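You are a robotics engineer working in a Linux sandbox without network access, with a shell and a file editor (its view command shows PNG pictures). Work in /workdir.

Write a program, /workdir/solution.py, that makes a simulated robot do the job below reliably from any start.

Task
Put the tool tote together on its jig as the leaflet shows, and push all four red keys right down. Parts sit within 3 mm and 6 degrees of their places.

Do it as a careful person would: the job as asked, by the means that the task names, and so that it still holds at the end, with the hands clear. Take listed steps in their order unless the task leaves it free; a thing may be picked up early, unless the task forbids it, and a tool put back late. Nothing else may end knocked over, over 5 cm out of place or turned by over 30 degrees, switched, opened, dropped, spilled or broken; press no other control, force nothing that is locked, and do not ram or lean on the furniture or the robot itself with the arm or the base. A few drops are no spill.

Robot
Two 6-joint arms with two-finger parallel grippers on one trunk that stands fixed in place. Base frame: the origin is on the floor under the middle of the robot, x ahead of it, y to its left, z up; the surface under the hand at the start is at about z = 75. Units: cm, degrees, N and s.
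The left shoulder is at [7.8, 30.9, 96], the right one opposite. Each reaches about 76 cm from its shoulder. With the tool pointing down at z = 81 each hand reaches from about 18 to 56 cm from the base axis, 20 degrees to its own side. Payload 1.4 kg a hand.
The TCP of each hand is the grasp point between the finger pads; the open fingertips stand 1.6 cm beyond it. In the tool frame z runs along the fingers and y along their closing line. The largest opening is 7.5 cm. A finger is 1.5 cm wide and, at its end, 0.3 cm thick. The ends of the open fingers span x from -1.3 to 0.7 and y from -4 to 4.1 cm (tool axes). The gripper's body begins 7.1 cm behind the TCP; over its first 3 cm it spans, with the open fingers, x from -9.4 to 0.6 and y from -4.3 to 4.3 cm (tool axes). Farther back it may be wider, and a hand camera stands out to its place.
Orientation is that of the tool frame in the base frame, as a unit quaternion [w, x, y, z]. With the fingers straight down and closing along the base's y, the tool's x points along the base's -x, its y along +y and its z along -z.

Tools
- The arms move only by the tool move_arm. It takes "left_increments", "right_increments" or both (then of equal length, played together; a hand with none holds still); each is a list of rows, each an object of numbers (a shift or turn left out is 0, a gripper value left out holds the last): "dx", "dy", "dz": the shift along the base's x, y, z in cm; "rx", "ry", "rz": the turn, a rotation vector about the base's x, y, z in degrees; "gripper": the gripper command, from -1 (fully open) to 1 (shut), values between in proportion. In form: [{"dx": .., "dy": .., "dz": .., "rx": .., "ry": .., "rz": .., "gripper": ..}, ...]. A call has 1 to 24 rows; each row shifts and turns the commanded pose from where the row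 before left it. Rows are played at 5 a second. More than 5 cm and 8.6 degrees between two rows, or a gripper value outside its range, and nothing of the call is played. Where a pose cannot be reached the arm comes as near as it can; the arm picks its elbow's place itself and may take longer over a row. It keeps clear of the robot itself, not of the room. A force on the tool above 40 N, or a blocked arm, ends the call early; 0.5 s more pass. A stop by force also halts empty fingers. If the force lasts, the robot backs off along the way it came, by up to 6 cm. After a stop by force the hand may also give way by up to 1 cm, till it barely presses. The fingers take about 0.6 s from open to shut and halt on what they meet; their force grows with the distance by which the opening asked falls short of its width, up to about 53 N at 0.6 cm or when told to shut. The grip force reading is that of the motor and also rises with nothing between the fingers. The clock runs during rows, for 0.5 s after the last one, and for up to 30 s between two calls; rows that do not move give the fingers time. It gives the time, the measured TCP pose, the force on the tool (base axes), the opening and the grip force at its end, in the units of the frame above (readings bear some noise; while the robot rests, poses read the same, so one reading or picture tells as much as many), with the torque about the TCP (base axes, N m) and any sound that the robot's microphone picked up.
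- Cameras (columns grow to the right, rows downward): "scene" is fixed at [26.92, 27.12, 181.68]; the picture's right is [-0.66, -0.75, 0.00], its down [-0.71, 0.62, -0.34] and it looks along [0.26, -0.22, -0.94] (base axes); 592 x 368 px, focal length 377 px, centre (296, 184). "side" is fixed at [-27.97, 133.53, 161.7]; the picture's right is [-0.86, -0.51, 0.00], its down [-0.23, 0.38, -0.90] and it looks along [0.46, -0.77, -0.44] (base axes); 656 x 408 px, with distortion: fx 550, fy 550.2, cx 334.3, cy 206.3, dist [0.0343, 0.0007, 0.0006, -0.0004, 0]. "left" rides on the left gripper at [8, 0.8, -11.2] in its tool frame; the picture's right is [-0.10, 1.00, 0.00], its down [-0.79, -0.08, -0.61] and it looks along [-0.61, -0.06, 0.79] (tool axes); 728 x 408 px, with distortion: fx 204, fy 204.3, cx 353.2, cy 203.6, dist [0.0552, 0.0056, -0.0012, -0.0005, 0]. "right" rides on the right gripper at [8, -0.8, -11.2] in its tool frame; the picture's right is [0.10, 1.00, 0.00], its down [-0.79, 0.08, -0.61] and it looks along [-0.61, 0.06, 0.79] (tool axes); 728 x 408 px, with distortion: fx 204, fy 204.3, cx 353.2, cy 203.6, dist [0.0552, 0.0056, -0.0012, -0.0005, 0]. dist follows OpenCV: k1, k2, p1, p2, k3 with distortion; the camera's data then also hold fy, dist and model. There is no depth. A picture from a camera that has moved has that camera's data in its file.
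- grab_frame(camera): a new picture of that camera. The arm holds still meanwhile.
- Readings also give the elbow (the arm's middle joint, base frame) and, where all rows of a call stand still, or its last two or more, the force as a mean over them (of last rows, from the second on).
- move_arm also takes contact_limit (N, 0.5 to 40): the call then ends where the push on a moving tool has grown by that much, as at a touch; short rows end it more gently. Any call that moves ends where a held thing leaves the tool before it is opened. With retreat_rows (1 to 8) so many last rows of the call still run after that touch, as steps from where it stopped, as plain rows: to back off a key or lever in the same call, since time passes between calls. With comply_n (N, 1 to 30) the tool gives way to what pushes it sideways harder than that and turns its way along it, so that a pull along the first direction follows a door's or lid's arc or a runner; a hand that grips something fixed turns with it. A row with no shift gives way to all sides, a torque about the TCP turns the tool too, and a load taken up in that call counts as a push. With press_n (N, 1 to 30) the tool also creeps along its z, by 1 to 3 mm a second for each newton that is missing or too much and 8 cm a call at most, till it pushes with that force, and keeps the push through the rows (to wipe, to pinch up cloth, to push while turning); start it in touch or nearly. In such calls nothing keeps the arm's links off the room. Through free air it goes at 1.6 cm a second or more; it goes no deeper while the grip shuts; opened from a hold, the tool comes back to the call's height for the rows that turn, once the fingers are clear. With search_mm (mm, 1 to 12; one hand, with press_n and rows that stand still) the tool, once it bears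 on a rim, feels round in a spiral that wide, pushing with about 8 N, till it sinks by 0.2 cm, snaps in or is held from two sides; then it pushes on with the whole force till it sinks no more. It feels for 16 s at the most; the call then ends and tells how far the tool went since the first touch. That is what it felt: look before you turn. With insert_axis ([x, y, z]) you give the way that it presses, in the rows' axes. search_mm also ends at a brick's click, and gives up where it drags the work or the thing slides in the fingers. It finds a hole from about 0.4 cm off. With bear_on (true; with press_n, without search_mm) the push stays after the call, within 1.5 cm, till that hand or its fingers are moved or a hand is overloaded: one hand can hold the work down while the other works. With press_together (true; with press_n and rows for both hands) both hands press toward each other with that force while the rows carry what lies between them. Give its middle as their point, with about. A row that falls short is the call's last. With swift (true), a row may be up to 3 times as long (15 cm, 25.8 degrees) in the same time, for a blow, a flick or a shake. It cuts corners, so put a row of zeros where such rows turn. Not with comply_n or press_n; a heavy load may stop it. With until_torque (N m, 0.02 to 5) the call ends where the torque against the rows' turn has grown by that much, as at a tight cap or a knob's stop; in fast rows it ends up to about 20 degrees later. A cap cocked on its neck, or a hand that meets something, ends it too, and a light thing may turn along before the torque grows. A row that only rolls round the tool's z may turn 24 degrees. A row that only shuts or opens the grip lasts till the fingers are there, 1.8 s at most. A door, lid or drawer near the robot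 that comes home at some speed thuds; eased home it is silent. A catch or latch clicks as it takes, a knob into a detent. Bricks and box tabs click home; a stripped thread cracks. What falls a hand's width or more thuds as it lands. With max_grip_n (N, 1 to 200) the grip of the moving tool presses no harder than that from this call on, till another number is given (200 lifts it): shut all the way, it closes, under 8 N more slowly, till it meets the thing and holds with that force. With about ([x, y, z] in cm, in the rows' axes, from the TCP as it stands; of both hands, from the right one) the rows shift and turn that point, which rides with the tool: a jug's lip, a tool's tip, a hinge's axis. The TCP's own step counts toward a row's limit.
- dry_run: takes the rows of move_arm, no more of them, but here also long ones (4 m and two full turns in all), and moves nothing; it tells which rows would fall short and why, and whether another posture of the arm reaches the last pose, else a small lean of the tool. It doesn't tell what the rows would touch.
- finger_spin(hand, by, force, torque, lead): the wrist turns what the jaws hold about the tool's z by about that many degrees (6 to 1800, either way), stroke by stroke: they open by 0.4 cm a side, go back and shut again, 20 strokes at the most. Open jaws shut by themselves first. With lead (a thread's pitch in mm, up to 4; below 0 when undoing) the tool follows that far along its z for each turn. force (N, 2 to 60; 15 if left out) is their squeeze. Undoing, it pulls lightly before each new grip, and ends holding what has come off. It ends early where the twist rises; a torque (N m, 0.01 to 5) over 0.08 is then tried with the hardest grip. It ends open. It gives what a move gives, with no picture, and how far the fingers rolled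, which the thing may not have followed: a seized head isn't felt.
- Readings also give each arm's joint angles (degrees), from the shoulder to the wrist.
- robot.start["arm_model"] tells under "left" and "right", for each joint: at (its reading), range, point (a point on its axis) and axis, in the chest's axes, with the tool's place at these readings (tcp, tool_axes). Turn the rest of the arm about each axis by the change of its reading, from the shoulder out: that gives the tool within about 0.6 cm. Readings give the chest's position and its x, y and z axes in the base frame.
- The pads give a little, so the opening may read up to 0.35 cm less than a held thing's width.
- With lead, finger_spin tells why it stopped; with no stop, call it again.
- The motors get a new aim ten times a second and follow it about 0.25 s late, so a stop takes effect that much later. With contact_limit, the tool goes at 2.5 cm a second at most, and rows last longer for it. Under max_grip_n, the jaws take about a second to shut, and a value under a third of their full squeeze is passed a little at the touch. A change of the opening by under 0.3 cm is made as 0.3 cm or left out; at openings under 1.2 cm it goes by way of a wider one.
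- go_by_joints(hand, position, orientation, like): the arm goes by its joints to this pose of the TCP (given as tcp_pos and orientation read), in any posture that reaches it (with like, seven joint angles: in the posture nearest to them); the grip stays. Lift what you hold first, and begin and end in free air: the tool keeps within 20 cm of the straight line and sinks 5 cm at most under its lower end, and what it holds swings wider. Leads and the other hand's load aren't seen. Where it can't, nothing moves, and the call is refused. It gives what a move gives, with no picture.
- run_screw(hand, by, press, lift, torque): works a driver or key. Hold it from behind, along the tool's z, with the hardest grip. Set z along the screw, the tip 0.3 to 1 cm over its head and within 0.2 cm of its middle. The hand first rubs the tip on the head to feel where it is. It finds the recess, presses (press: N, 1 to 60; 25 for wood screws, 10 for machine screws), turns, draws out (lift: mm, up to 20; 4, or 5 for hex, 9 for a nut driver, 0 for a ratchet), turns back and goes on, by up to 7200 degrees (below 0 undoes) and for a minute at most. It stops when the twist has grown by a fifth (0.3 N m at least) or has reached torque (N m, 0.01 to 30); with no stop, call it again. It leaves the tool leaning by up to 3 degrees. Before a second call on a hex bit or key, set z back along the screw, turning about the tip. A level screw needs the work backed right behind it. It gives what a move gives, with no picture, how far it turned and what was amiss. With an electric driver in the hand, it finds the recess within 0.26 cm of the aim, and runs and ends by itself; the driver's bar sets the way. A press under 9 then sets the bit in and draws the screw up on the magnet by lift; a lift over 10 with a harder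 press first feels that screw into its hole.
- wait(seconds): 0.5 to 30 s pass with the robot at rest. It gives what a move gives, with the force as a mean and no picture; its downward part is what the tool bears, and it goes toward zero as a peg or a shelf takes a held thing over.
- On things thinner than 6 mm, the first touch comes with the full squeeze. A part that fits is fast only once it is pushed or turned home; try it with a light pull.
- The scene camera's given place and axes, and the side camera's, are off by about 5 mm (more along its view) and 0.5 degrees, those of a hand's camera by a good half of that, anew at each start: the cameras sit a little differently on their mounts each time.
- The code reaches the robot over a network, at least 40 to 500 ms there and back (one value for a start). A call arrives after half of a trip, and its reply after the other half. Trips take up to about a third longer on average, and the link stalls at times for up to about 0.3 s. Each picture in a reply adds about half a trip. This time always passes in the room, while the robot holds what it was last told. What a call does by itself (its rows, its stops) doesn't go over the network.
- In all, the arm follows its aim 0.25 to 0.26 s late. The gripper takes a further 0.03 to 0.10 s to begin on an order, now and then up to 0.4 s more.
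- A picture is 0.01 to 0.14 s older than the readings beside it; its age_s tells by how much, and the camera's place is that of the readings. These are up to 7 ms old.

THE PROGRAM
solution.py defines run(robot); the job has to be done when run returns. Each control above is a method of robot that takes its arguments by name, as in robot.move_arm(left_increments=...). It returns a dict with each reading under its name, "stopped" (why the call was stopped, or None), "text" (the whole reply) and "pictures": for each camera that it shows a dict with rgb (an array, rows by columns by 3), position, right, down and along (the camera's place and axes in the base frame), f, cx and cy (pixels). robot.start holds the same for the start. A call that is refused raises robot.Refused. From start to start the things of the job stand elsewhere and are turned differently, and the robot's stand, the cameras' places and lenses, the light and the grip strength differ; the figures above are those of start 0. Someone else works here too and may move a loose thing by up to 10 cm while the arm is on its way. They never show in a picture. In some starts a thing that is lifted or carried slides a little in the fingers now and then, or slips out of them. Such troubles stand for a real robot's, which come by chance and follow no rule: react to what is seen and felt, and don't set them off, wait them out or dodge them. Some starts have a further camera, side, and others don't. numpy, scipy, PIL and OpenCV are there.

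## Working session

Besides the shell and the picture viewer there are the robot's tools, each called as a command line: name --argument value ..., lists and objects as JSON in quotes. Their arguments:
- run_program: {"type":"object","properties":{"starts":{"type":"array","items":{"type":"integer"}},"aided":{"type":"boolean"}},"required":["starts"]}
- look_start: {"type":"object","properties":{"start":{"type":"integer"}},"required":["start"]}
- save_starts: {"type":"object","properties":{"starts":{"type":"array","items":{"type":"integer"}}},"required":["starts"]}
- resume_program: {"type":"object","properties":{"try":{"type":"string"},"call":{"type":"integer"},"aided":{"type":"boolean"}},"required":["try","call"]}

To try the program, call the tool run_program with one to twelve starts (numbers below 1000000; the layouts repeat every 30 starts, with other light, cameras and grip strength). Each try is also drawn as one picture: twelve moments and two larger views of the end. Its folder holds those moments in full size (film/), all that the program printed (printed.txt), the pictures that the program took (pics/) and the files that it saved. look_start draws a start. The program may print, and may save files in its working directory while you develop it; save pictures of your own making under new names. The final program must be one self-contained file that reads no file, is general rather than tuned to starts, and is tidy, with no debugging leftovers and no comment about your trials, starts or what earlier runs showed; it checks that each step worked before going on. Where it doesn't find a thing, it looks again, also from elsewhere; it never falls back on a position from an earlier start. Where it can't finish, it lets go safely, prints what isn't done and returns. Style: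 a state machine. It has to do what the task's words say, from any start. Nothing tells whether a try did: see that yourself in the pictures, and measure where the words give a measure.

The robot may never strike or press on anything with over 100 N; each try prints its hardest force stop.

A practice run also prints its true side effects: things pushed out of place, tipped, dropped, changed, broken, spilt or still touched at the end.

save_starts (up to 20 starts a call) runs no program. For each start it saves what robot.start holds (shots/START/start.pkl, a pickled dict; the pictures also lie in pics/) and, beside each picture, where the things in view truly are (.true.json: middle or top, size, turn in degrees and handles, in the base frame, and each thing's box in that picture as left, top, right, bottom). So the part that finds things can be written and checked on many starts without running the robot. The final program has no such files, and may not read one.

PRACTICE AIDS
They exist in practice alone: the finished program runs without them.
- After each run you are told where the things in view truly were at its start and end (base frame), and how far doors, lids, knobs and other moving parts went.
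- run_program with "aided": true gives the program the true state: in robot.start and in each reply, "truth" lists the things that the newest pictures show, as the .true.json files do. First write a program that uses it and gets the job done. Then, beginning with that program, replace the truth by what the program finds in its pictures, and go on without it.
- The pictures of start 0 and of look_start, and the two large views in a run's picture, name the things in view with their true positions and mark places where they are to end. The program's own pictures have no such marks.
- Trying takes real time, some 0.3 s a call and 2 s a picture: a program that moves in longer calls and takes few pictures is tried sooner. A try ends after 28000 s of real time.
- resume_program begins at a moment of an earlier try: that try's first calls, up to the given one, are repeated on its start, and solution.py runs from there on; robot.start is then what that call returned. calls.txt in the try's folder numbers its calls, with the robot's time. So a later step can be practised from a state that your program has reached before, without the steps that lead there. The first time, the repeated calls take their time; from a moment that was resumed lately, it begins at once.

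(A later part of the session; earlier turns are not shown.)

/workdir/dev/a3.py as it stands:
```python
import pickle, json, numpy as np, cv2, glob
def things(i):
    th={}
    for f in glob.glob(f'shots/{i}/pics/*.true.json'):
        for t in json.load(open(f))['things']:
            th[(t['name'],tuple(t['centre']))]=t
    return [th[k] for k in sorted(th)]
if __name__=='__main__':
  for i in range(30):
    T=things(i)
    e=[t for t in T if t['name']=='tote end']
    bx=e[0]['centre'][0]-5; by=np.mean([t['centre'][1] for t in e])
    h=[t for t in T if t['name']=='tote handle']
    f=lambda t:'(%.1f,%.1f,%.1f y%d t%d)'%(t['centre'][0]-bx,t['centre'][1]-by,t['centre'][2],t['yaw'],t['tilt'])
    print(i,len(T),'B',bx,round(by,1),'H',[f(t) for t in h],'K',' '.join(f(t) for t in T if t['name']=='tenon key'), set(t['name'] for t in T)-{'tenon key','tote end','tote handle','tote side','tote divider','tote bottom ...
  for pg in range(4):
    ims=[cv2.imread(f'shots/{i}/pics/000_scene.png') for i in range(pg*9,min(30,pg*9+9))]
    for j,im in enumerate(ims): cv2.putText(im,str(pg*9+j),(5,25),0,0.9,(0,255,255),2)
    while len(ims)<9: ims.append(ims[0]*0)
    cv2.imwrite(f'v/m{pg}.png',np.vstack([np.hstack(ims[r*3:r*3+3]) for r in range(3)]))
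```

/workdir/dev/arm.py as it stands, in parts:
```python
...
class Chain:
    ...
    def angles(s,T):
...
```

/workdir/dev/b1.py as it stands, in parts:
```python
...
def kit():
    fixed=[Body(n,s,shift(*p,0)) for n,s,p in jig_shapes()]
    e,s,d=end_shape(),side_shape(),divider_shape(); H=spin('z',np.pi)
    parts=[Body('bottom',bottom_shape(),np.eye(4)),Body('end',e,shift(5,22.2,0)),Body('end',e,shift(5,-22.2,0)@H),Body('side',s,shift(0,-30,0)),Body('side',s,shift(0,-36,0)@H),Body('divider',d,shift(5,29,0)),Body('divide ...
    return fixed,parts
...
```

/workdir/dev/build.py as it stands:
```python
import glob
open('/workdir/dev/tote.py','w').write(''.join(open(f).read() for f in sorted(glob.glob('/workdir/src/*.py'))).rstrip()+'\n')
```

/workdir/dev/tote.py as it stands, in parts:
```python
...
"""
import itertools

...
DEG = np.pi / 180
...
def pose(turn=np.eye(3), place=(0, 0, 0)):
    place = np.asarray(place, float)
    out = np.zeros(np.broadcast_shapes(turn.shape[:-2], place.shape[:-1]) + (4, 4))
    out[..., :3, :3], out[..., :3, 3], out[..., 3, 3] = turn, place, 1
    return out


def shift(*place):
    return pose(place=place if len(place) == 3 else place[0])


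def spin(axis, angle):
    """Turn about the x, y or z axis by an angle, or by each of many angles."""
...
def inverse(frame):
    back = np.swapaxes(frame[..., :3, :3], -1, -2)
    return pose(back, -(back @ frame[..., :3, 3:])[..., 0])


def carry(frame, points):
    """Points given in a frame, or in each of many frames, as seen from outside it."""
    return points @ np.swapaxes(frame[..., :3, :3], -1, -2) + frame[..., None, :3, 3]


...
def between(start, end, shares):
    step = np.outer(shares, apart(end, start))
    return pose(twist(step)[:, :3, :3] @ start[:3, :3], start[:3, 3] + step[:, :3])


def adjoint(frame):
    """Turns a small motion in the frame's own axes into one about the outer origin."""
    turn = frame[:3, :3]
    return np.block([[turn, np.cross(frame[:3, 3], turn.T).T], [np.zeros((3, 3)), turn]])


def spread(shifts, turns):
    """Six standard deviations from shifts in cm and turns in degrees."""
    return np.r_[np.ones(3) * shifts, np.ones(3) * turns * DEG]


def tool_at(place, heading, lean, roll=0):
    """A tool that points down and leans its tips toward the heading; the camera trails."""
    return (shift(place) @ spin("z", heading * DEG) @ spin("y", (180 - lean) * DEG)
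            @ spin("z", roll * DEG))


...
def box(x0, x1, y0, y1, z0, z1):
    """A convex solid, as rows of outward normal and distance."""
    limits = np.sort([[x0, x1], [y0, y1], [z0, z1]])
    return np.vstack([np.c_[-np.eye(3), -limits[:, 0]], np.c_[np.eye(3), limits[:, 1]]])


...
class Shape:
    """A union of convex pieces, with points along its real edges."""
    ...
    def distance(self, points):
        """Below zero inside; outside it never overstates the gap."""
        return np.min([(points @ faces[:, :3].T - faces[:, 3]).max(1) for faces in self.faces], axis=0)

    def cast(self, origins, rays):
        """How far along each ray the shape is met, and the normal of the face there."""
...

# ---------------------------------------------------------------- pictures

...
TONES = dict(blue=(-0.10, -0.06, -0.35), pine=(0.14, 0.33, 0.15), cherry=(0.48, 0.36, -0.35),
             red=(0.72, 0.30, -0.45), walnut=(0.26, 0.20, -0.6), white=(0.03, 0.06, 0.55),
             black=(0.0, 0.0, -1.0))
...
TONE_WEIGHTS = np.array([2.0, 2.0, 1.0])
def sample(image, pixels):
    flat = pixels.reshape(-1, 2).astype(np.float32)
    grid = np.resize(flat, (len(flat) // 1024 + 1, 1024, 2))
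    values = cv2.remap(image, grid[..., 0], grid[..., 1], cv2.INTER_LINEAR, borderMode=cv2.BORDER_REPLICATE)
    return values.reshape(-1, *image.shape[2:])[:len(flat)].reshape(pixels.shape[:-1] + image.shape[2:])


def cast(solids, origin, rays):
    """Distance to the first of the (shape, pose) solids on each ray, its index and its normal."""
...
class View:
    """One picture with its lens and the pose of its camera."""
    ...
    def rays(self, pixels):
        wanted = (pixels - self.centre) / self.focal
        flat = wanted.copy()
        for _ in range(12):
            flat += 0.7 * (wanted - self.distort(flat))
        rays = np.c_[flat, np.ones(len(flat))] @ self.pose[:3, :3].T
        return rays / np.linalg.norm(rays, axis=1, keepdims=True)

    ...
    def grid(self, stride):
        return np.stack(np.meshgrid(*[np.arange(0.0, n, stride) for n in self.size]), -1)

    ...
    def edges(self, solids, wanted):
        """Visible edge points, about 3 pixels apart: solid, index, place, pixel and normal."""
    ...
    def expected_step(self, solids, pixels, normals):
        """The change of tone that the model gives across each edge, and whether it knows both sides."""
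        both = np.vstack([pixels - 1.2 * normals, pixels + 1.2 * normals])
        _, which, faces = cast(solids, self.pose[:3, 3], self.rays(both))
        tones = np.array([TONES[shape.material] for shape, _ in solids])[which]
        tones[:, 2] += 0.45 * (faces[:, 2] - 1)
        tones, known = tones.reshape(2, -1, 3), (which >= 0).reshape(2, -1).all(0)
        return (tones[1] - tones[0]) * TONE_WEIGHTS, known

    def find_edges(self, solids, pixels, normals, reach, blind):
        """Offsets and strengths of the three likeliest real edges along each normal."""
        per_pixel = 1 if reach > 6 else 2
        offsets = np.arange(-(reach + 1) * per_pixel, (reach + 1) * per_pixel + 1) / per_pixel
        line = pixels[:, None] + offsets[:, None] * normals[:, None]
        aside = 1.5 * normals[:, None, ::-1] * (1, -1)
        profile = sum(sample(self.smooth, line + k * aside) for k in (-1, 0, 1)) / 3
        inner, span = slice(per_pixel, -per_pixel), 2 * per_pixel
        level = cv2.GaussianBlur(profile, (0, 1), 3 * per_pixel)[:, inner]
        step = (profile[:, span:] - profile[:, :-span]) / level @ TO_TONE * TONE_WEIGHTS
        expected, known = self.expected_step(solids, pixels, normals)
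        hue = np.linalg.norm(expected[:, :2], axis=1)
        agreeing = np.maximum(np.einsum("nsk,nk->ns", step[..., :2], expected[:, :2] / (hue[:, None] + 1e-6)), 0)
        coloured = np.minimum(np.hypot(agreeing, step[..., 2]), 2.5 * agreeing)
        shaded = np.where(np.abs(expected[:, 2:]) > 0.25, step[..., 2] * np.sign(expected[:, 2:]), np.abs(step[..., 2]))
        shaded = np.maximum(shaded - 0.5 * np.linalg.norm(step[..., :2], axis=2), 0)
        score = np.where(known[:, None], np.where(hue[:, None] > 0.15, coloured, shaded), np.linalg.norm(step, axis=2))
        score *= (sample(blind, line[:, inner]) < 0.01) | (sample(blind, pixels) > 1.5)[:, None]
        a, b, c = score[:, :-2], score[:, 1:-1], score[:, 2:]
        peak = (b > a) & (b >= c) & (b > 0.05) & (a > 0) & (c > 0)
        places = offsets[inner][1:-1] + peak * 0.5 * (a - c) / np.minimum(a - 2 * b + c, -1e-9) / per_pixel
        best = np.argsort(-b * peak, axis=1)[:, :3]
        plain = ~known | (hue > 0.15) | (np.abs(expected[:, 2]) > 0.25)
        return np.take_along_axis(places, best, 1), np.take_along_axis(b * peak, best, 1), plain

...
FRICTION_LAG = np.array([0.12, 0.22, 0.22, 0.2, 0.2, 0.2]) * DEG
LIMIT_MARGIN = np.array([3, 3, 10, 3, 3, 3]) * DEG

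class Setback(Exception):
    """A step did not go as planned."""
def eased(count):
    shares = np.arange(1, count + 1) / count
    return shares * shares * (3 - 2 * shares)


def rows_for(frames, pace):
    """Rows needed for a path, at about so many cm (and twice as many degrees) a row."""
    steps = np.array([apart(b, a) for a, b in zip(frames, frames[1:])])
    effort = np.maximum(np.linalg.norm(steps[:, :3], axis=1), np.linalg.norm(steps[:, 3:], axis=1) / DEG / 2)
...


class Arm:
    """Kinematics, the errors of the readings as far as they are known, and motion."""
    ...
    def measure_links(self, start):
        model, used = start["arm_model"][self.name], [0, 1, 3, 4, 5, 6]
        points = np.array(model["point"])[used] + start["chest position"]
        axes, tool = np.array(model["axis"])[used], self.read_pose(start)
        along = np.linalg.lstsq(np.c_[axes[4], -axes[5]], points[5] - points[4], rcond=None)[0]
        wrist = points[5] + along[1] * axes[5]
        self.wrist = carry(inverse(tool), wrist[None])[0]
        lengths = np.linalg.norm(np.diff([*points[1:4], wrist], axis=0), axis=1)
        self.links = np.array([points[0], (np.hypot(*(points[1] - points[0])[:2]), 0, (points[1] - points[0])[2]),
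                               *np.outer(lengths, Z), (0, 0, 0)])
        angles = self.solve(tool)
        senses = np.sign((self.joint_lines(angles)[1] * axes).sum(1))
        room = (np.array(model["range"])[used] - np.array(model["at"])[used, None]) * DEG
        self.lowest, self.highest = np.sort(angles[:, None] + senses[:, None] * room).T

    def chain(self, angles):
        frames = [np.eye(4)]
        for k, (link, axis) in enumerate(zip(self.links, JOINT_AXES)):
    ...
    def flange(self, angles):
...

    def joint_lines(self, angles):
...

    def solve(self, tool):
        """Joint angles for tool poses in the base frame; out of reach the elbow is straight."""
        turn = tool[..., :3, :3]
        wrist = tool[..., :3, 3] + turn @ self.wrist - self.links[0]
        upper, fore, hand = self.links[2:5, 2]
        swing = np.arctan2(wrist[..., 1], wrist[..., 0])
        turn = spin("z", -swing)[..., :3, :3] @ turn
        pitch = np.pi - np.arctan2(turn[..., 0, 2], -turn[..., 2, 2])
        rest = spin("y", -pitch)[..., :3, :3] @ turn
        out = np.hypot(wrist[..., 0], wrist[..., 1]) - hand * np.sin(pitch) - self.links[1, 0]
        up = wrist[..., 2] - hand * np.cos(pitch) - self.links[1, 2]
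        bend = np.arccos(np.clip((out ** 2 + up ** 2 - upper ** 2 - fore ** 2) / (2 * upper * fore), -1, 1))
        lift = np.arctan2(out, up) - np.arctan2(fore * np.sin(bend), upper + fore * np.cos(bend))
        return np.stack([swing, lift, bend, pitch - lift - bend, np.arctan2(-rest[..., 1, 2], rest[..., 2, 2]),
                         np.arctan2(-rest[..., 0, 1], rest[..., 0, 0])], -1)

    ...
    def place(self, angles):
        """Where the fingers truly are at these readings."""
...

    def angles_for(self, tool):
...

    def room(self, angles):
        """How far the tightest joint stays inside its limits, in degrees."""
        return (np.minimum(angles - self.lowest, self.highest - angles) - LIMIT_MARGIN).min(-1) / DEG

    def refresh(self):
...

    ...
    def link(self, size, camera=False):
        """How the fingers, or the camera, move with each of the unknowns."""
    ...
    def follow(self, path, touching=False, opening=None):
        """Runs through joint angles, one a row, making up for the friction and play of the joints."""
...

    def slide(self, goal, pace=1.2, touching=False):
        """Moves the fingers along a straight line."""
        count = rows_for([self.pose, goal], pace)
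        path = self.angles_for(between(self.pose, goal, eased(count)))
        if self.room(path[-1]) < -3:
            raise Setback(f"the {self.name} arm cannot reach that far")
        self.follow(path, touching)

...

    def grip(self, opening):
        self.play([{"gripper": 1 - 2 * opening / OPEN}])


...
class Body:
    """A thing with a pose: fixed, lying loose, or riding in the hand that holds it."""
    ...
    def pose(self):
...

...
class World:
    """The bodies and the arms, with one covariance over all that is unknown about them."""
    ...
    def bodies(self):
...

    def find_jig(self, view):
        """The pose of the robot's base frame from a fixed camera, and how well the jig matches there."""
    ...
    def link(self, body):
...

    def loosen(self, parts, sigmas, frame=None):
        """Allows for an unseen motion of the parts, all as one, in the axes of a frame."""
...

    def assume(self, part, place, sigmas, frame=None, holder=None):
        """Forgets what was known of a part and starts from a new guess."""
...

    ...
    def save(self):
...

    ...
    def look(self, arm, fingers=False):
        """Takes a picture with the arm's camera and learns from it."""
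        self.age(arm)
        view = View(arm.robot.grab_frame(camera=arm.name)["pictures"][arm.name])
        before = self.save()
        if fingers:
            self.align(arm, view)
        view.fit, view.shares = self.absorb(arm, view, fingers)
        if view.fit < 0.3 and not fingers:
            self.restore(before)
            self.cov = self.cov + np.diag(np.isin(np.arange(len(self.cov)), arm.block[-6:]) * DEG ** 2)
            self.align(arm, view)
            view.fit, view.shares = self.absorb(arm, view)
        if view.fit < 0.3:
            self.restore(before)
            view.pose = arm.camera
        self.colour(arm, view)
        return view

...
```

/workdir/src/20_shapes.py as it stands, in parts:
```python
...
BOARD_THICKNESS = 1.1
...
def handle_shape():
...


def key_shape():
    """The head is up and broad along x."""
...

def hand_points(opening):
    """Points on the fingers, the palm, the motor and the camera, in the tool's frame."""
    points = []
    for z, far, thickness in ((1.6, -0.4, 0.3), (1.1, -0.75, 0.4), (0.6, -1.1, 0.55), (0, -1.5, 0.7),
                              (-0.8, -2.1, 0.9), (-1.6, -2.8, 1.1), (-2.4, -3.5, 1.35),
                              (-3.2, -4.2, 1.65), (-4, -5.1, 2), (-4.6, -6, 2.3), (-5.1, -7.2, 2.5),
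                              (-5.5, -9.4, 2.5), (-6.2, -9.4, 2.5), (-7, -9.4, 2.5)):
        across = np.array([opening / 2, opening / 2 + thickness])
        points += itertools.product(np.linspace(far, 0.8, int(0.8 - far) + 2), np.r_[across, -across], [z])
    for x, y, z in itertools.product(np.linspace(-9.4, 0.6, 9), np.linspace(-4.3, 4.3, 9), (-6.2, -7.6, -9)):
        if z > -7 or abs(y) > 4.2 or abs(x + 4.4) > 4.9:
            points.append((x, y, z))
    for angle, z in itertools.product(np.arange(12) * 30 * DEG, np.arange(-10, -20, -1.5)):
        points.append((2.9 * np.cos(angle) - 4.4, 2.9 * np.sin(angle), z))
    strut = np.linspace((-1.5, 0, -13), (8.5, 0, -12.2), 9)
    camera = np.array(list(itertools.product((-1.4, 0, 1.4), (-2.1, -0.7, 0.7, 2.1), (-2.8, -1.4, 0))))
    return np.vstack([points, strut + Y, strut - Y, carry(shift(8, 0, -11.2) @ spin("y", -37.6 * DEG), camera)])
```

```bash
cd /workdir/src; python - <<'EOF'
s=open('40_arm.py').read()
s=s.replace("""        self.lowest, self.highest = np.sort(angles[:, None] + senses[:, None] * room).T
""","""        self.lowest, self.highest = np.sort(angles[:, None] + senses[:, None] * room).T
        self.lowest, self.highest = self.lowest + LIMIT_MARGIN, self.highest - LIMIT_MARGIN
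        self.lowest[2] = LEAST_BEND
""").replace("LIMIT_MARGIN = np.array([3, 3, 10, 3, 3, 3]) * DEG","LIMIT_MARGIN = 4 * DEG\nLEAST_BEND = 15 * DEG").replace("(np.minimum(angles - self.lowest, self.highest - angles) - LIMIT_MARGIN).min(-1) / DEG","np.minimum(angles - self.lowest, self.highest - angles).min(-1) / DEG")
open('40_arm.py','w').write(s)
s=open('30_view.py').read()
s=s.replace('''"""The change of tone that the model gives across each edge, and whether it knows both sides."""''','''"""The model's change of tone across each edge; whether it knows both sides; whether one is black."""''')
s=s.replace('''        tones[:, 2] += 0.45 * (faces[:, 2] - 1)
        tones, known = tones.reshape(2, -1, 3), (which >= 0).reshape(2, -1).all(0)
        return (tones[1] - tones[0]) * TONE_WEIGHTS, known
''','''        black = ((which >= 0) & (tones[:, 2] == TONES["black"][2])).reshape(2, -1)
        tones[:, 2] += 0.45 * (faces[:, 2] - 1)
        tones, known = tones.reshape(2, -1, 3), (which >= 0).reshape(2, -1).all(0)
        return (tones[1] - tones[0]) * TONE_WEIGHTS, known, black[0] * 1 - black[1]
''').replace("expected, known = self.expected_step","expected, known, lighter = self.expected_step")
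s=s.replace('''        score *= (sample(blind''','''        score = np.where(lighter[:, None], np.maximum(step[..., 2] * lighter[:, None], 0), score)
        score *= (sample(blind''')
s=s.replace("whether it knows both sides; whether one is black.","whether it knows both sides, and\n        1 or -1 where the edge leads off or onto the black hand.")
open('30_view.py','w').write(s)
EOF
cat > 60_plan.py <<'EOF'

# ---------------------------------------------------------------- keeping clear of things

class Planner:
    """Checks and finds ways for a hand, and for what it carries, among the known bodies."""

    def __init__(self, world):
        self.world = world
        self.surroundings = [(Shape([box(-60, 60, -90, 90, -20, -BOARD_THICKNESS)], "pine", 50), np.eye(4)),
                             (Shape([box(17.5, 60, -90, 90, 0, 27)], "white", 50), np.eye(4))]

    def gaps(self, points, ignore=(), enough=3.0):
        """The least gap of each set of points to the bodies that no hand holds."""
        flat = points.reshape(-1, 3)
        gaps = np.full(len(flat), enough)
        solids = [body.solid for body in self.world.bodies if not body.holder and body not in ignore]
        for shape, frame in solids + self.surroundings:
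            hull = carry(frame, np.array(list(itertools.product(*zip(shape.low, shape.high)))))
            near = np.flatnonzero(flat[:, 2] < hull[:, 2].max() + enough)
            near = near[((flat[near] > hull.min(0) - enough) & (flat[near] < hull.max(0) + enough)).all(1)]
            if len(near):
                gaps[near] = np.minimum(gaps[near], shape.distance(carry(inverse(frame), flat[near])))
        return gaps.reshape(points.shape[:-1]).min(-1)

    def arm_gaps(self, arm, angles, opening, ignore=(), load=None):
        """Gaps of the hand, the wrist and the forearm, and of points that the hand carries."""
        points = hand_points(opening) if load is None else np.vstack([hand_points(opening), load])
        joints = carry(arm.base, arm.joint_lines(angles)[0])
        links = np.concatenate([np.linspace(joints[..., k, :], joints[..., k + 1, :], 5, axis=-2) for k in (2, 3)], -2)
        return np.minimum(self.gaps(carry(arm.place(angles), points), ignore), self.gaps(links, ignore, 8.0) - 5)

    def way(self, arm, goal, level, opening, load):
        """Up to a level, across by the joints, and down again: three rows of joint angles."""
        points = hand_points(opening) if load is None else np.vstack([hand_points(opening), load])
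        legs = []
        for end in (arm.pose, goal):
            rise = max(level - carry(end, points)[:, 2].min(), 0)
            frames = between(end, shift(0, 0, rise) @ end, np.linspace(0, 1, int(rise / 0.8) + 1))
            legs.append(np.clip(arm.angles_for(frames), arm.lowest - 3 * DEG, arm.highest + 3 * DEG))
        count = int(np.abs(legs[1][-1] - legs[0][-1]).max() / (2 * DEG)) + 2
        return legs[0], np.linspace(legs[0][-1], legs[1][-1], count), legs[1][::-1]

    def travel(self, arm, goal, opening=None):
        """Takes the hand to a pose by the lowest way that is clear."""
        if arm.room(arm.angles_for(goal)) < -2:
            raise Setback(f"the {arm.name} arm cannot reach that far")
        load = carry(arm.held.local, arm.held.shape.outline) if arm.held else None
        widest = max(arm.opening, opening or 0)
        for level in (-9, 3, 6, 9, 12, 15, 18, 21, 25):
            legs = self.way(arm, goal, level, widest, load)
            up, across, down = (self.arm_gaps(arm, leg, width, load=load)
                                for leg, width in zip(legs, (arm.opening, widest, opening or arm.opening)))
            if up.min() > min(up[0] - 0.2, 0.8) and down.min() > min(down[-1] - 0.2, 0.8) and across.min() > 2:
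                break
        else:
            raise Setback(f"no clear way for the {arm.name} arm")
        for leg, gaps, width in zip(legs, (up, across, down), (None, opening, None)):
            if len(leg) > 1:
                arm.sweep(leg, 2.6 if gaps.min() > 1.5 else 1.3, width)

EOF
python - <<'EOF'
s=open('/workdir/src/40_arm.py').read()
s=s.replace('''    def slide(self, goal''','''    def sweep(self, path, pace=2.6, opening=None):
        """Runs smoothly along evenly spaced joint angles."""
        steps = eased(rows_for(self.flange(path), pace)) * (len(path) - 1)
        self.follow(np.transpose([np.interp(steps, range(len(path)), joint) for joint in path.T]), opening=opening)

    def slide(self, goal''')
s=s.replace('''    def grip(self''','''    def parked(self):
        return np.array([45 * self.sign, 0, 78, 92, 0, 25 * self.sign]) * DEG

    def grip(self''')
open('/workdir/src/40_arm.py','w').write(s)
s=open('/workdir/src/20_shapes.py').read()
s=s.replace("def hand_points(opening):","@functools.lru_cache(maxsize=32)\ndef hand_points(opening):")
open('/workdir/src/20_shapes.py','w').write(s)
s=open('/workdir/src/10_geometry.py').read()
s=s.replace("import itertools","import functools\nimport itertools")
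open('/workdir/src/10_geometry.py','w').write(s)
EOF
cd ..; python dev/build.py
cat > dev/dbg.py <<'EOF'
"""dev harness: logging, overlays, checkpoints"""
import sys,os,pickle,time,copy
sys.path.insert(0,'/workdir/dev')
import tote
from tote import *
np.set_printoptions(precision=2,suppress=True,linewidth=220)
class Proxy:
    def __init__(s,robot): s.r=robot; s.start=robot.start; s.Refused=robot.Refused; s.n=0; s.truth=robot.start.get('truth'); s.pic=None; s.t=0; s.last=None
    def __getattr__(s,k):
        if k.startswith('__'): raise AttributeError(k)
        def f(**kw):
            s.n+=1; r=getattr(s.r,k)(**kw)
            if r.get('truth'): s.truth=r['truth']
            if k=='grab_frame': s.pic=r['pictures'][kw['camera']]
            else: s.t=r.get('t',s.t); s.last=r
            if k!='grab_frame' and (r['stopped'] or 'out of reach' in r['text'] or 'ound' in r['text'] or 'heard' in r['text']): log('!!',r['stopped'],[l for l in r['text'].split('\n') if not l.startswith(('left_','right_','chest','t:','truth'))][:4])
            return r
        return f
    def __reduce__(s): return (Dummy,())
class Dummy: pass
P=None
def log(*a):
    with open('log.txt','a') as f: print(f'[{P.n if P else 0}]',*a,file=f)
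def overlay(world,arm,v,sc=1,rgb=None):
    rgb=np.clip(v.smooth-12,0,255) if rgb is None else rgb
    im=cv2.resize((255*(rgb[:,:,::-1]/255.)**.7).astype(np.uint8),None,fx=sc,fy=sc,interpolation=cv2.INTER_CUBIC)
    so=world.solids(arm); wh,k,X_,u,n=v.edges(so,range(len(so)-1))
    for x,i in zip(((u+.5)*sc-.5).round().astype(int),wh):
        c=(0,255,0) if i>=len(world.fixed) else (255,255,0)
        im[x[1]:x[1]+1+(sc>1),x[0]:x[0]+1+(sc>1)]=c
    return np.ascontiguousarray(im[::-1,::-1])
_look=World.look; NL=[0]
def look(s,arm,*a,**k):
    os.makedirs('L',exist_ok=True); t=time.process_time(); pre=s.save(); pre=(pre[0].astype(np.float64),[{k_:(v_ if not isinstance(v_,(Body,Arm,Shape,Proxy)) else ('ref',(s.parts+s.arms).index(v_)) if v_ in s.parts+s.arms else 'keep') for k_,v_ in d.items()} for d in pre[1]])
    v=_look(s,arm,*a,**k); dt=time.process_time()-t
    post=s.save(); post=(post[0],[{k_:(v_ if not isinstance(v_,(Body,Arm,Shape,Proxy)) else ('ref',(s.parts+s.arms).index(v_)) if v_ in s.parts+s.arms else 'keep') for k_,v_ in d.items()} for d in post[1]])
    pic=dict(P.pic); rgb=pic.pop('rgb'); pic['png']=cv2.imencode('.png',rgb,[cv2.IMWRITE_PNG_COMPRESSION,1])[1]
    pickle.dump(dict(pre=pre,post=post,pic=pic,arm=arm.name,args=(a,k),truth=P.truth,cam=v.pose),open(f'L/{P.n:04d}.pkl','wb'))
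    if not os.path.exists('L/world.pkl'): pickle.dump(s,open('L/world.pkl','wb'))
    log('look',arm.name,'fit %.2f'%v.fit,'%.1fs'%dt,' '.join('%s:%.2f'%(b.name,q) for b,q in v.shares.items() if q is not None and b.block is not None))
    return v
def install(robot):
    global P
    P=Proxy(robot); World.look=look; return P
def load(run,n,which='post',w=None):
    w=w or pickle.load(open(f'{run}/L/world.pkl','rb')); d=pickle.load(open(f'{run}/L/{int(n):04d}.pkl','rb')); th=w.parts+w.arms
    w.cov=d[which][0]
    for t,st in zip(th,d[which][1]):
        for k,v in st.items():
            if isinstance(v,str) and v=='keep': continue
            setattr(t,k,th[v[1]] if isinstance(v,tuple) and len(v)==2 and isinstance(v[0],str) and v[0]=='ref' else v)
    pic=d['pic']; pic['rgb']=cv2.imdecode(pic['png'],1); v=View(pic); v.rgb=pic['rgb']; arm=[a for a in w.arms if a.name==d['arm']][0]; v.pose=arm.camera
    class Rb:
        def grab_frame(s,camera): return dict(pictures={camera:pic})
    arm.robot=Rb()
    return w,arm,v,d
EOF
cat > solution.py <<'EOF'
import os; os.environ['OMP_NUM_THREADS']='1'; os.environ['OPENBLAS_NUM_THREADS']='1'
import sys; sys.path.insert(0,'/workdir/dev')
from dbg import *
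from b1 import kit
def run(robot):
    robot=install(robot); f,p=kit(); k=key_shape()
    p+=[Body('handle',handle_shape(),np.eye(4),False)]+[Body('key',k,np.eye(4),False) for _ in range(4)]
    w=World(f,p); n=6*len(p)
    L,R=w.arms=[Arm(robot,h,np.eye(4),n+i*len(Arm.DOUBT)) for i,h in enumerate(('left','right'))]
    for a in w.arms: a.sweep(np.linspace(a.angles,a.parked(),5))
    base,sc=w.find_jig(View(robot.grab_frame(camera='scene')['pictures']['scene'])); log(sc,inverse(base)[:3,3])
    for a in w.arms: a.base=base; a.refresh()
    for b in p[:7]: w.loosen([b],spread((.15,.06,.01),(.3,.1,.4)))
    pl=Planner(w)
    for i,(pos,hd,ln) in enumerate([((-11,14,21),0,0),((-11,34,21),0,0),((-6,24,19),-50,10)]):
        pl.travel(L,tool_at(pos,hd,ln)); w.look(L,i<2)
    for i,(pos,hd,ln) in enumerate([((-11,-24,21),0,5),((-11,-12,18),20,15)]):
        pl.travel(R,tool_at(pos,hd,ln)); w.look(R,i<2)
    print(open('log.txt').read())
EOF
```

```text
(no output)
```

run_program --starts '[0]' --aided true

```text
start 0: the program crashed; ended at 6 s after 3 calls; force stops 0; side effects: none; picture: runs/010_start0/film.png
truly, at the start (base frame, cm): tote end middle [56.5, -29.2, 83.4], turned -90.0 degrees; tote handle middle [50.5, 38.5, 76.9], turned -172.0 degrees; tote end middle [56.5, 15.2, 83.4], turned 90.0 degrees; tenon key middle [46.9, 28.2, 76.8], turned -107.0 degrees; tote side middle [51.5, -37.0, 78.6], turned 0.0 degrees; tenon key middle [45.8, 20.2, 76.8], turned 57.0 degrees; tote side middle [51.5, -43.0, 78.6], turned 180.0 degrees; tenon key middle [47.5, 14.7, 76.8], turned -30.0 degrees; tote divider middle [56.5, 22.0, 78.5], turned 0.0 degrees; tenon key middle [39.6, 7.3, 76.8], turned 135.0 degrees; tote divider middle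 [56.5, 27.5, 78.5], turned 0.0 degrees; tote bottom middle [51.5, -7.0, 78.7], turned -90.0 degrees; tool tote jig board middle [49.0, -7.0, 77.2], turned -90.0 degrees
truly, at the end (base frame, cm): tote end middle [56.5, -29.2, 83.4], turned -90.0 degrees; tote handle middle [50.5, 38.5, 76.9], turned -172.0 degrees; tote end middle [56.5, 15.2, 83.4], turned 90.0 degrees; tenon key middle [46.9, 28.2, 76.8], turned -107.0 degrees; tote side middle [51.5, -37.0, 78.6], turned 0.0 degrees; tenon key middle [45.8, 20.2, 76.8], turned 57.0 degrees; tote side middle [51.5, -43.0, 78.6], turned 180.0 degrees; tenon key middle [47.5, 14.7, 76.8], turned -30.0 degrees; tote divider middle [56.5, 22.0, 78.5], turned 0.0 degrees; tenon key middle [39.6, 7.3, 76.8], turned 135.0 degrees; tote divider middle [56.5, 27.5, 78.5], turned 0.0 degrees
Traceback (most recent call last):
  File "solution.py", line 16, in run
    pl.travel(L,tool_at(pos,hd,ln)); w.look(L,i<2)
    ~~~~~~~~~^^^^^^^^^^^^^^^^^^^^^^
  File "/workdir/dev/tote.py", line 931, in travel
    raise Setback(f"the {arm.name} arm cannot reach that far")
tote.Setback: the left arm cannot reach that far
```

```bash
cd /workdir; cat > dev/b2.py <<'EOF'
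import sys,pickle,time; sys.path.insert(0,'dev')
from tote import *
np.set_printoptions(precision=1,suppress=True,linewidth=220)
class R: pass
r=R(); r.start=pickle.load(open('shots/0/start.pkl','rb'))
BS=[(51.5,-12),(51.5,-7),(51.5,-2),(51.5,3),(46.5,-2)]
def arms(B): return [Arm(r,h,inverse(shift(*B,76.1)),0) for h in('left','right')]
if __name__=='__main__':
  for k,pos,hd,ln in [(0,(-11,14,21),0,0),(0,(-11,14,21),0,10),(0,(-12,14,19),-10,8),(0,(-12,34,19),0,8),(0,(-6,24,19),-50,10),(1,(-11,-24,19),0,10),(1,(-11,-12,18),20,15)]:
    print(k,pos,hd,ln,[arms(B)[k].room(arms(B)[k].angles_for(tool_at(pos,hd,ln))).round() for B in BS],arms(BS[1])[k].angles_for(tool_at(pos,hd,ln))/DEG)
EOF
OMP_NUM_THREADS=1 python dev/b2.py
```

```text
0 (-11, 14, 21) 0 0 [np.float64(-21.0), np.float64(-8.0), np.float64(-2.0), np.float64(2.0), np.float64(5.0)] [-30.6  45.6  29.  105.4  -0.  -30.6]
0 (-11, 14, 21) 0 10 [np.float64(1.0), np.float64(8.0), np.float64(12.0), np.float64(15.0), np.float64(16.0)] [-32.6  33.6  48.2  89.7  -5.4 -32.2]
0 (-12, 14, 19) -10 8 [np.float64(6.0), np.float64(12.0), np.float64(16.0), np.float64(18.0), np.float64(19.0)] [-33.3  33.   53.8  85.8  -3.2 -23.1]
0 (-12, 34, 19) 0 8 [np.float64(19.0), np.float64(20.0), np.float64(20.0), np.float64(19.0), np.float64(22.0)] [-4.8 16.5 77.6 77.9 -0.7 -4.8]
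0 (-6, 24, 19) -50 10 [np.float64(10.0), np.float64(13.0), np.float64(14.0), np.float64(14.0), np.float64(19.0)] [-19.2  33.5  53.   84.9   5.1  30.4]
1 (-11, -24, 19) 0 10 [np.float64(21.0), np.float64(22.0), np.float64(22.0), np.float64(21.0), np.float64(24.0)] [-1.6 16.5 77.5 75.9 -0.3 -1.6]
1 (-11, -12, 18) 20 15 [np.float64(30.0), np.float64(29.0), np.float64(28.0), np.float64(26.0), np.float64(31.0)] [17.7 15.8 80.9 68.3 -0.6 -2.2]
```

```bash
cd /workdir; sed -i 's/((-11,14,21),0,0),((-11,34,21),0,0),((-6,24,19),-50,10)/((-9,15,19),-15,12),((-9,35,19),0,10),((-4,26,19),-50,14)/; s/((-11,-24,21),0,5),((-11,-12,18),20,15)/((-9,-26,19),0,10),((-9,-12,18),20,15)/' solution.py
```

```text
(no output)
```

run_program --starts '[0]' --aided true

```text
start 0: the program ran to its end; ended at 24 s after 13 calls; force stops 0; side effects: none; picture: runs/011_start0/film.png
truly, at the start (base frame, cm): tote end middle [56.5, -29.2, 83.4], turned -90.0 degrees; tote handle middle [50.5, 38.5, 76.9], turned -172.0 degrees; tote end middle [56.5, 15.2, 83.4], turned 90.0 degrees; tenon key middle [46.9, 28.2, 76.8], turned -107.0 degrees; tote side middle [51.5, -37.0, 78.6], turned 0.0 degrees; tenon key middle [45.8, 20.2, 76.8], turned 57.0 degrees; tote side middle [51.5, -43.0, 78.6], turned 180.0 degrees; tenon key middle [47.5, 14.7, 76.8], turned -30.0 degrees; tote divider middle [56.5, 22.0, 78.5], turned 0.0 degrees; tenon key middle [39.6, 7.3, 76.8], turned 135.0 degrees; tote divider middle [56.5, 27.5, 78.5], turned 0.0 degrees; tote bottom middle [51.5, -7.0, 78.7], turned -90.0 degrees; tool tote jig board middle [49.0, -7.0, 77.2], turned -90.0 degrees
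truly, at the end (base frame, cm): tote end middle [56.5, -29.2, 83.4], turned -90.0 degrees; tote handle middle [50.5, 38.5, 76.9], turned -172.0 degrees; tote end middle [56.5, 15.2, 83.4], turned 90.0 degrees; tenon key middle [46.9, 28.2, 76.8], turned -107.0 degrees; tote side middle [51.5, -37.0, 78.6], turned 0.0 degrees; tenon key middle [45.8, 20.2, 76.8], turned 57.0 degrees; tote side middle [51.5, -43.0, 78.6], turned 180.0 degrees; tenon key middle [47.5, 14.7, 76.8], turned -30.0 degrees; tote divider middle [56.5, 22.0, 78.5], turned 0.0 degrees; tenon key middle [39.6, 7.3, 76.8], turned 135.0 degrees; tote divider middle [56.5, 27.5, 78.5], turned 0.0 degrees; tote bottom middle [51.5, -7.0, 78.7], turned -90.0 degrees; tool tote jig board middle [49.0, -7.0, 77.2], turned -90.0 degrees; tool tote leaflet middle [80.9, 15.7, 88.3], turned -96.0 degrees
[3] 0.602715571227967 [51.69 -7.33 76.1 ]
[5] look left fit 0.80 0.7s bottom:0.97 end:0.68 end:0.79 side:0.87 side:0.75 divider:1.00 divider:0.85
[7] look left fit 0.81 0.6s bottom:0.91 end:0.54 end:0.77 divider:1.00 divider:0.91
[9] look left fit 0.83 0.3s bottom:0.77 end:0.72 divider:0.97 divider:0.92
[11] look right fit 0.76 0.6s bottom:0.93 end:0.67 end:0.62 side:0.91 side:0.73
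[13] look right fit 0.70 0.7s bottom:0.89 end:0.59 end:0.65 side:0.67 side:0.48 divider:0.44 divider:0.67
```

```bash
cd /workdir; cat > dev/ov.py <<'EOF'
"""ov.py run n[,x,y,scale] ...  -> v/a.png   (n: call number; suffix r = raw, p = before the fit)"""
import sys; sys.path.insert(0,'/workdir/dev')
from dbg import *
import glob
run=glob.glob('/workdir/runs/'+sys.argv[1]+'*')[0]; ims=[]; W,H=728,408
for a in sys.argv[2:]:
    q=a.split(','); n=int(q[0].rstrip('rp')); have=sorted(int(f[-8:-4]) for f in glob.glob(run+'/L/0*.pkl')+glob.glob(run+'/L/1*.pkl')); n=max([h for h in have if h<=n] or have[:1])
    w,arm,v,d=load(run,n,'pre' if 'p' in q[0] else 'post')
    x,y,sc=[float(t) for t in q[1:]] if len(q)>1 else (363.5,203.5,1)
    M=np.array([[-sc,0,W/2-.5+sc*(727-x)],[0,-sc,H/2-.5+sc*(407-y)]],float)
    im=cv2.warpAffine(np.ascontiguousarray((255*(v.rgb[:,:,::-1]/255.)**.7).astype(np.uint8)),M,(W,H),flags=cv2.INTER_CUBIC)
    if 'r' not in q[0]:
        so=w.solids(arm); wh,k,X_,u,nn=v.edges(so,range(len(so)-1))
        for p,i in zip((u@M[:,:2].T+M[:,2]).round().astype(int),wh):
            c=(0,255,0) if i>=len(w.fixed) else (255,255,0)
            if sc>1.5: cv2.circle(im,tuple(map(int,p)),1,c,-1)
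            elif 0<=p[0]<W and 0<=p[1]<H: im[p[1],p[0]]=c
    cv2.putText(im,f'{n} {arm.name}',(5,15),0,0.5,(0,255,255),1); ims.append(im)
if len(ims)>1 and len(ims)%2: ims.append(ims[0]*0)
cv2.imwrite('/workdir/v/a.png',np.vstack([np.hstack(ims[i:i+2]) for i in range(0,len(ims),2)]))
EOF
export OMP_NUM_THREADS=1; python dev/ov.py 011 5 7 11 13
```

```text
(no output)
```

View /workdir/v/a.png

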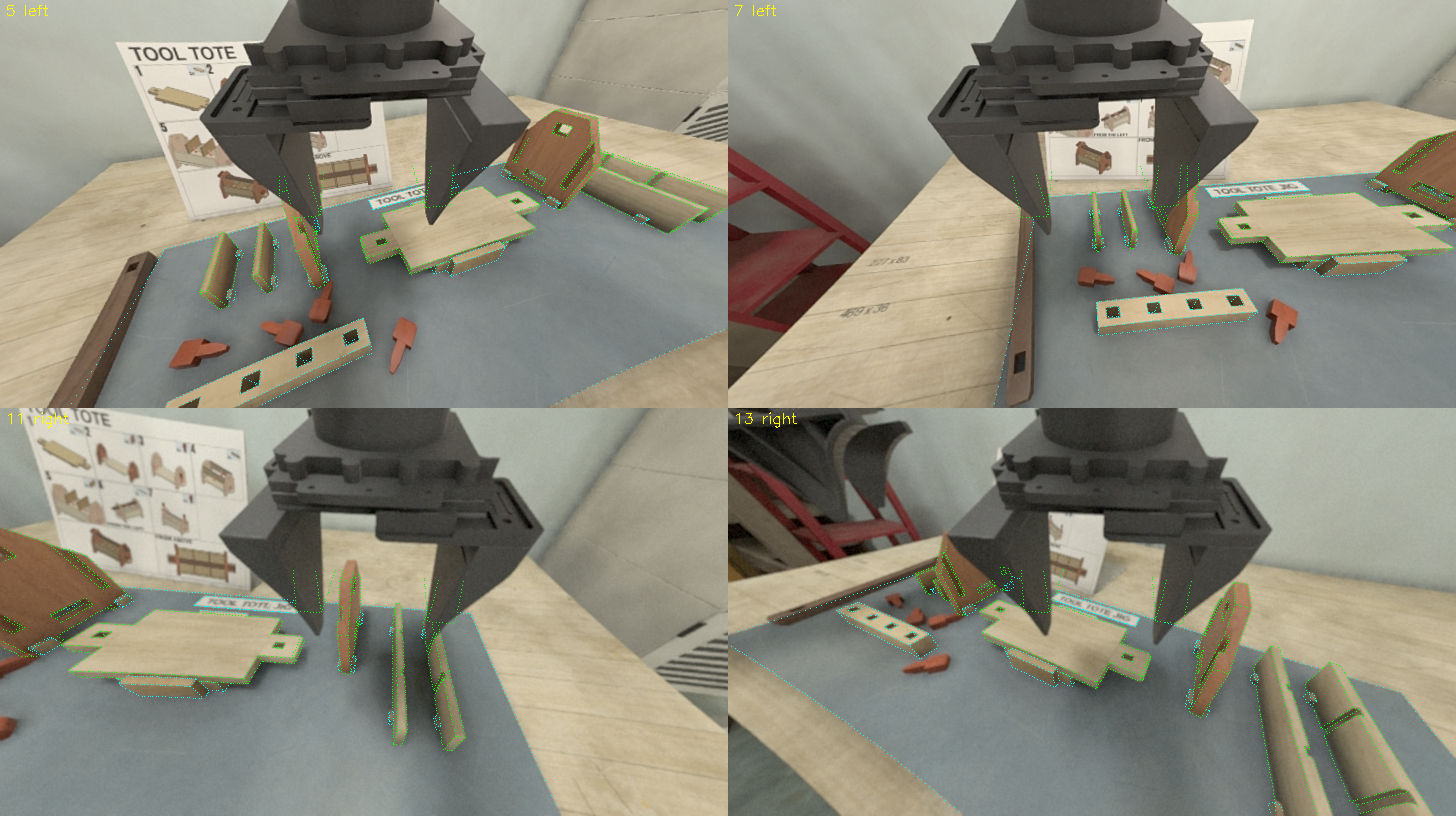

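```bash
cd /workdir; cat > dev/b3.py <<'EOF'
import sys; sys.path.insert(0,'dev')
from dbg import *
from b1 import kit
from a3 import things
KS,HS=key_shape(),handle_shape()
def start_world(i,hand='left'):
    st=pickle.load(open(f'shots/{i}/start.pkl','rb')); f,p=kit()
    p+=[Body('handle',HS,np.eye(4),False)]+[Body('key',KS,np.eye(4),False) for _ in range(4)]
    w=World(f,p); n=6*len(p)
    class Rb:
        start=st
        def grab_frame(s,camera): return dict(pictures=st['pictures'])
    base,sc=w.find_jig(View(st['pictures']['scene']))
    w.arms=[Arm(Rb(),h,base,n+k*len(Arm.DOUBT)) for k,h in enumerate(('left','right'))]
    for b in p[:7]: w.loosen([b],spread((.15,.06,.01),(.3,.1,.4)))
    return w
def truth(T):
    e=[t for t in T if t['name']=='tote end']; B=np.array([e[0]['centre'][0]-5,np.mean([t['centre'][1] for t in e]),76.1])
    return B,[(t['name'].split()[1],np.array(t['centre'])-B,t['yaw'],t['tilt']) for t in T if t['name'] in('tenon key','tote handle')]
if __name__=='__main__':
  out={}
  for i in range(30):
    w=start_world(i); L=w.arms[0]; v=w.look(L,True); B,tr=truth(things(i)); ks=iter(w.parts[8:])
    for n,p,yaw,tilt in tr:
        if n=='handle': w.assume(w.parts[7],shift(p)@spin('z',yaw*DEG),spread(.1,1))
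        elif tilt>80 and p[2]<.9: w.assume(next(ks),shift(p)@spin('z',(yaw+90)*DEG)@spin('x',-90*DEG),spread(.1,1))
    so=w.solids(L); g=v.grid(1); reach,wh,_=cast(so,v.pose[:3,3],v.rays(g.reshape(-1,2))); names=np.array([s.material for s,_ in so]+['none'])[wh].reshape(g.shape[:2])
    out[i]={m:v.tone[cv2.erode((names==m).astype(np.uint8),np.ones((3,3)))>0][::3] for m in TONES}
    print(i,'%.2f'%v.fit,(L.mount[:3,3]-(8,.8,-11.2)),*[m[:3]+str(np.median(out[i][m],0)) for m in('blue','pine','cherry','red','walnut') if len(out[i][m])])
  pickle.dump(out,open('dev/tones.pkl','wb'))
EOF
OMP_NUM_THREADS=1 python dev/b3.py
```

```text
0 0.69 [0.37 0.03 0.08] blu[-0.06  0.02  4.83] pin[0.13 0.27 5.19] che[0.4  0.38 4.35] red[0.62 0.29 4.56] wal[0.22 0.21 4.59]
1 0.74 [ 0.06 -0.03  0.04] blu[-0.07  0.01  4.83] pin[0.12 0.26 5.16] che[0.4  0.37 4.34] red[0.62 0.28 4.55] wal[0.2  0.18 4.57]
2 0.60 [0.04 0.16 0.02] blu[-0.17 -0.1   4.82] pin[0.03 0.15 5.16] che[0.32 0.27 4.42] red[0.51 0.15 4.67] wal[0.07 0.05 4.67]
3 0.68 [ 0.29  0.03 -0.03] blu[-0.09  0.    4.76] pin[0.11 0.25 5.04] che[0.4  0.37 4.39] red[0.58 0.25 4.57] wal[0.2  0.19 4.51]
4 0.69 [-0.06 -0.13 -0.12] blu[-0.11  0.02  4.8 ] pin[0.09 0.27 5.1 ] che[0.38 0.39 4.41] red[0.47 0.2  4.7 ] wal[0.18 0.21 4.57]
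5 0.66 [0.37 0.17 0.08] blu[-0.09 -0.01  4.88] pin[0.1  0.24 5.16] che[0.4  0.36 4.44] red[0.62 0.28 4.63] wal[0.21 0.2  4.61]
6 0.65 [0.14 0.03 0.12] blu[-0.08 -0.02  4.59] pin[0.1  0.23 4.94] che[0.38 0.34 4.1 ] red[0.59 0.24 4.38] wal[0.21 0.19 4.29]
7 0.72 [ 0.1  -0.12  0.1 ] blu[-0.05  0.02  4.92] pin[0.13 0.26 5.23] che[0.41 0.37 4.37] red[0.58 0.25 4.74] wal[0.24 0.23 4.52]
8 0.68 [ 0.12 -0.11  0.04] blu[-0.08  0.03  4.69] pin[0.11 0.28 5.05] che[0.39 0.4  4.22] red[0.57 0.27 4.35] wal[0.18 0.21 4.44]
9 0.70 [ 0.05 -0.01 -0.02] blu[-0.11 -0.02  4.85] pin[0.08 0.23 5.17] che[0.37 0.35 4.49] red[0.62 0.28 4.53] wal[0.17 0.16 4.59]
10 0.59 [ 0.16 -0.04  0.02] blu[-0.11 -0.05  5.  ] pin[0.07 0.2  5.11] che[0.37 0.31 4.62] red[0.52 0.18 4.8 ] wal[0.16 0.12 4.83]
11 0.70 [ 0.03 -0.    0.  ] blu[-0.1  -0.02  4.89] pin[0.09 0.22 5.18] che[0.39 0.34 4.48] red[0.57 0.23 4.61] wal[0.17 0.14 4.72]
12 0.63 [ 0.01  0.07 -0.03] blu[-0.11 -0.02  4.94] pin[0.08 0.23 4.96] che[0.37 0.35 4.52] red[0.55 0.24 4.64] wal[0.18 0.17 4.64]
13 0.64 [ 0.32  0.08 -0.03] blu[-0.05  0.02  4.9 ] pin[0.14 0.26 5.24] che[0.43 0.38 4.52] red[0.66 0.3  4.66] wal[0.23 0.2  4.68]
14 0.68 [-0.24  0.05 -0.15] blu[-0.1   0.01  4.64] pin[0.09 0.27 4.69] che[0.37 0.37 4.3 ] red[0.6  0.3  4.12] wal[0.19 0.21 4.35]
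15 0.62 [ 0.2   0.13 -0.04] blu[-0.13 -0.03  5.04] pin[0.04 0.21 5.38] che[0.33 0.32 4.61] red[0.55 0.24 4.71] wal[0.13 0.14 4.86]
16 0.75 [0.05 0.06 0.1 ] blu[-0.08  0.05  4.6 ] pin[0.11 0.31 4.7 ] che[0.39 0.41 4.26] red[0.64 0.33 4.29] wal[0.22 0.26 4.32]
17 0.68 [0.09 0.07 0.11] blu[-0.13 -0.02  4.76] pin[0.07 0.23 5.09] che[0.35 0.35 4.42] red[0.57 0.27 4.53] wal[0.18 0.22 4.38]
18 0.60 [ 0.07 -0.07  0.08] blu[-0.11 -0.03  4.69] pin[0.07 0.22 5.01] che[0.36 0.33 4.36] red[0.6  0.24 4.25] wal[0.16 0.14 4.51]
19 0.72 [ 0.05  0.1  -0.02] blu[-0.15 -0.03  5.06] pin[0.03 0.21 5.34] che[0.33 0.34 4.62] red[0.47 0.2  4.83] wal[0.15 0.18 4.71]
20 0.69 [0.1  0.15 0.02] blu[-0.09  0.05  4.89] pin[0.1  0.3  5.22] che[0.39 0.42 4.49] red[0.56 0.28 4.23] wal[0.21 0.26 4.63]
21 0.59 [ 0.28 -0.08  0.07] blu[-0.1  -0.02  4.79] pin[0.09 0.23 5.12] che[0.38 0.35 4.4 ] red[0.57 0.24 4.43] wal[0.18 0.16 4.55]
22 0.71 [0.18 0.08 0.12] blu[-0.12 -0.01  4.91] pin[0.07 0.24 5.07] che[0.37 0.36 4.55] red[0.56 0.26 4.7 ] wal[0.18 0.18 4.71]
23 0.69 [ 0.23 -0.1   0.1 ] blu[-0.11 -0.04  4.9 ] pin[0.08 0.2  5.24] che[0.37 0.32 4.5 ] red[0.51 0.19 4.76] wal[0.17 0.13 4.7 ]
24 0.70 [ 0.23  0.1  -0.04] blu[-0.05  0.02  4.71] pin[0.13 0.27 5.06] che[0.42 0.39 4.25] red[0.62 0.29 4.45] wal[0.22 0.2  4.54]
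25 0.67 [ 0.43 -0.05  0.08] blu[-0.09 -0.    5.02] pin[0.1  0.24 5.3 ] che[0.37 0.35 4.52] red[0.59 0.25 4.64] wal[0.2  0.2  4.67]
26 0.64 [-0.1   0.02 -0.  ] blu[-0.05  0.02  5.08] pin[0.11 0.27 5.41] che[0.44 0.39 4.72] red[0.63 0.29 4.83] wal[0.23 0.2  4.86]
27 0.55 [ 0.27 -0.06  0.06] blu[-0.15 -0.02  4.89] pin[0.04 0.24 4.98] che[0.33 0.35 4.51] red[0.5  0.2  4.76] wal[0.12 0.15 4.66]
28 0.36 [ 0.03  0.04 -0.11] blu[-0.08 -0.    5.53] pin[0.   0.01 5.58] che[0.37 0.33 5.09] red[0.15 0.09 5.38] wal[-0.07 -0.    5.54]
29 0.68 [0.17 0.1  0.01] blu[-0.13 -0.05  4.81] pin[0.06 0.2  5.12] che[0.34 0.31 4.38] red[0.52 0.19 4.65] wal[0.14 0.13 4.61]
```

```bash
cd /workdir; cat > dev/b4.py <<'EOF'
import sys; sys.path.insert(0,'dev')
from b3 import *
ims=[]
for i in (28,13):
    w=start_world(i); L=w.arms[0]; v=w.look(L,True); ims.append(overlay(w,L,v))
    im=overlay(w,L,v,4); ims.append(im[560:560+408,1130:1130+728])
    lk=adjoint(inverse(L.pose))@(L.link(len(w.cov),True)-L.link(len(w.cov))); print(np.sqrt(np.diag(lk@w.cov@lk.T))/spread(1,1))
cv2.imwrite('v/a.png',np.vstack([np.hstack(ims[:2]),np.hstack(ims[2:])]))
EOF
OMP_NUM_THREADS=1 python dev/b4.py
```

```text
[0.1  0.04 0.1  0.33 0.33 0.33]
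[0.08 0.04 0.09 0.32 0.33 0.3 ]
```

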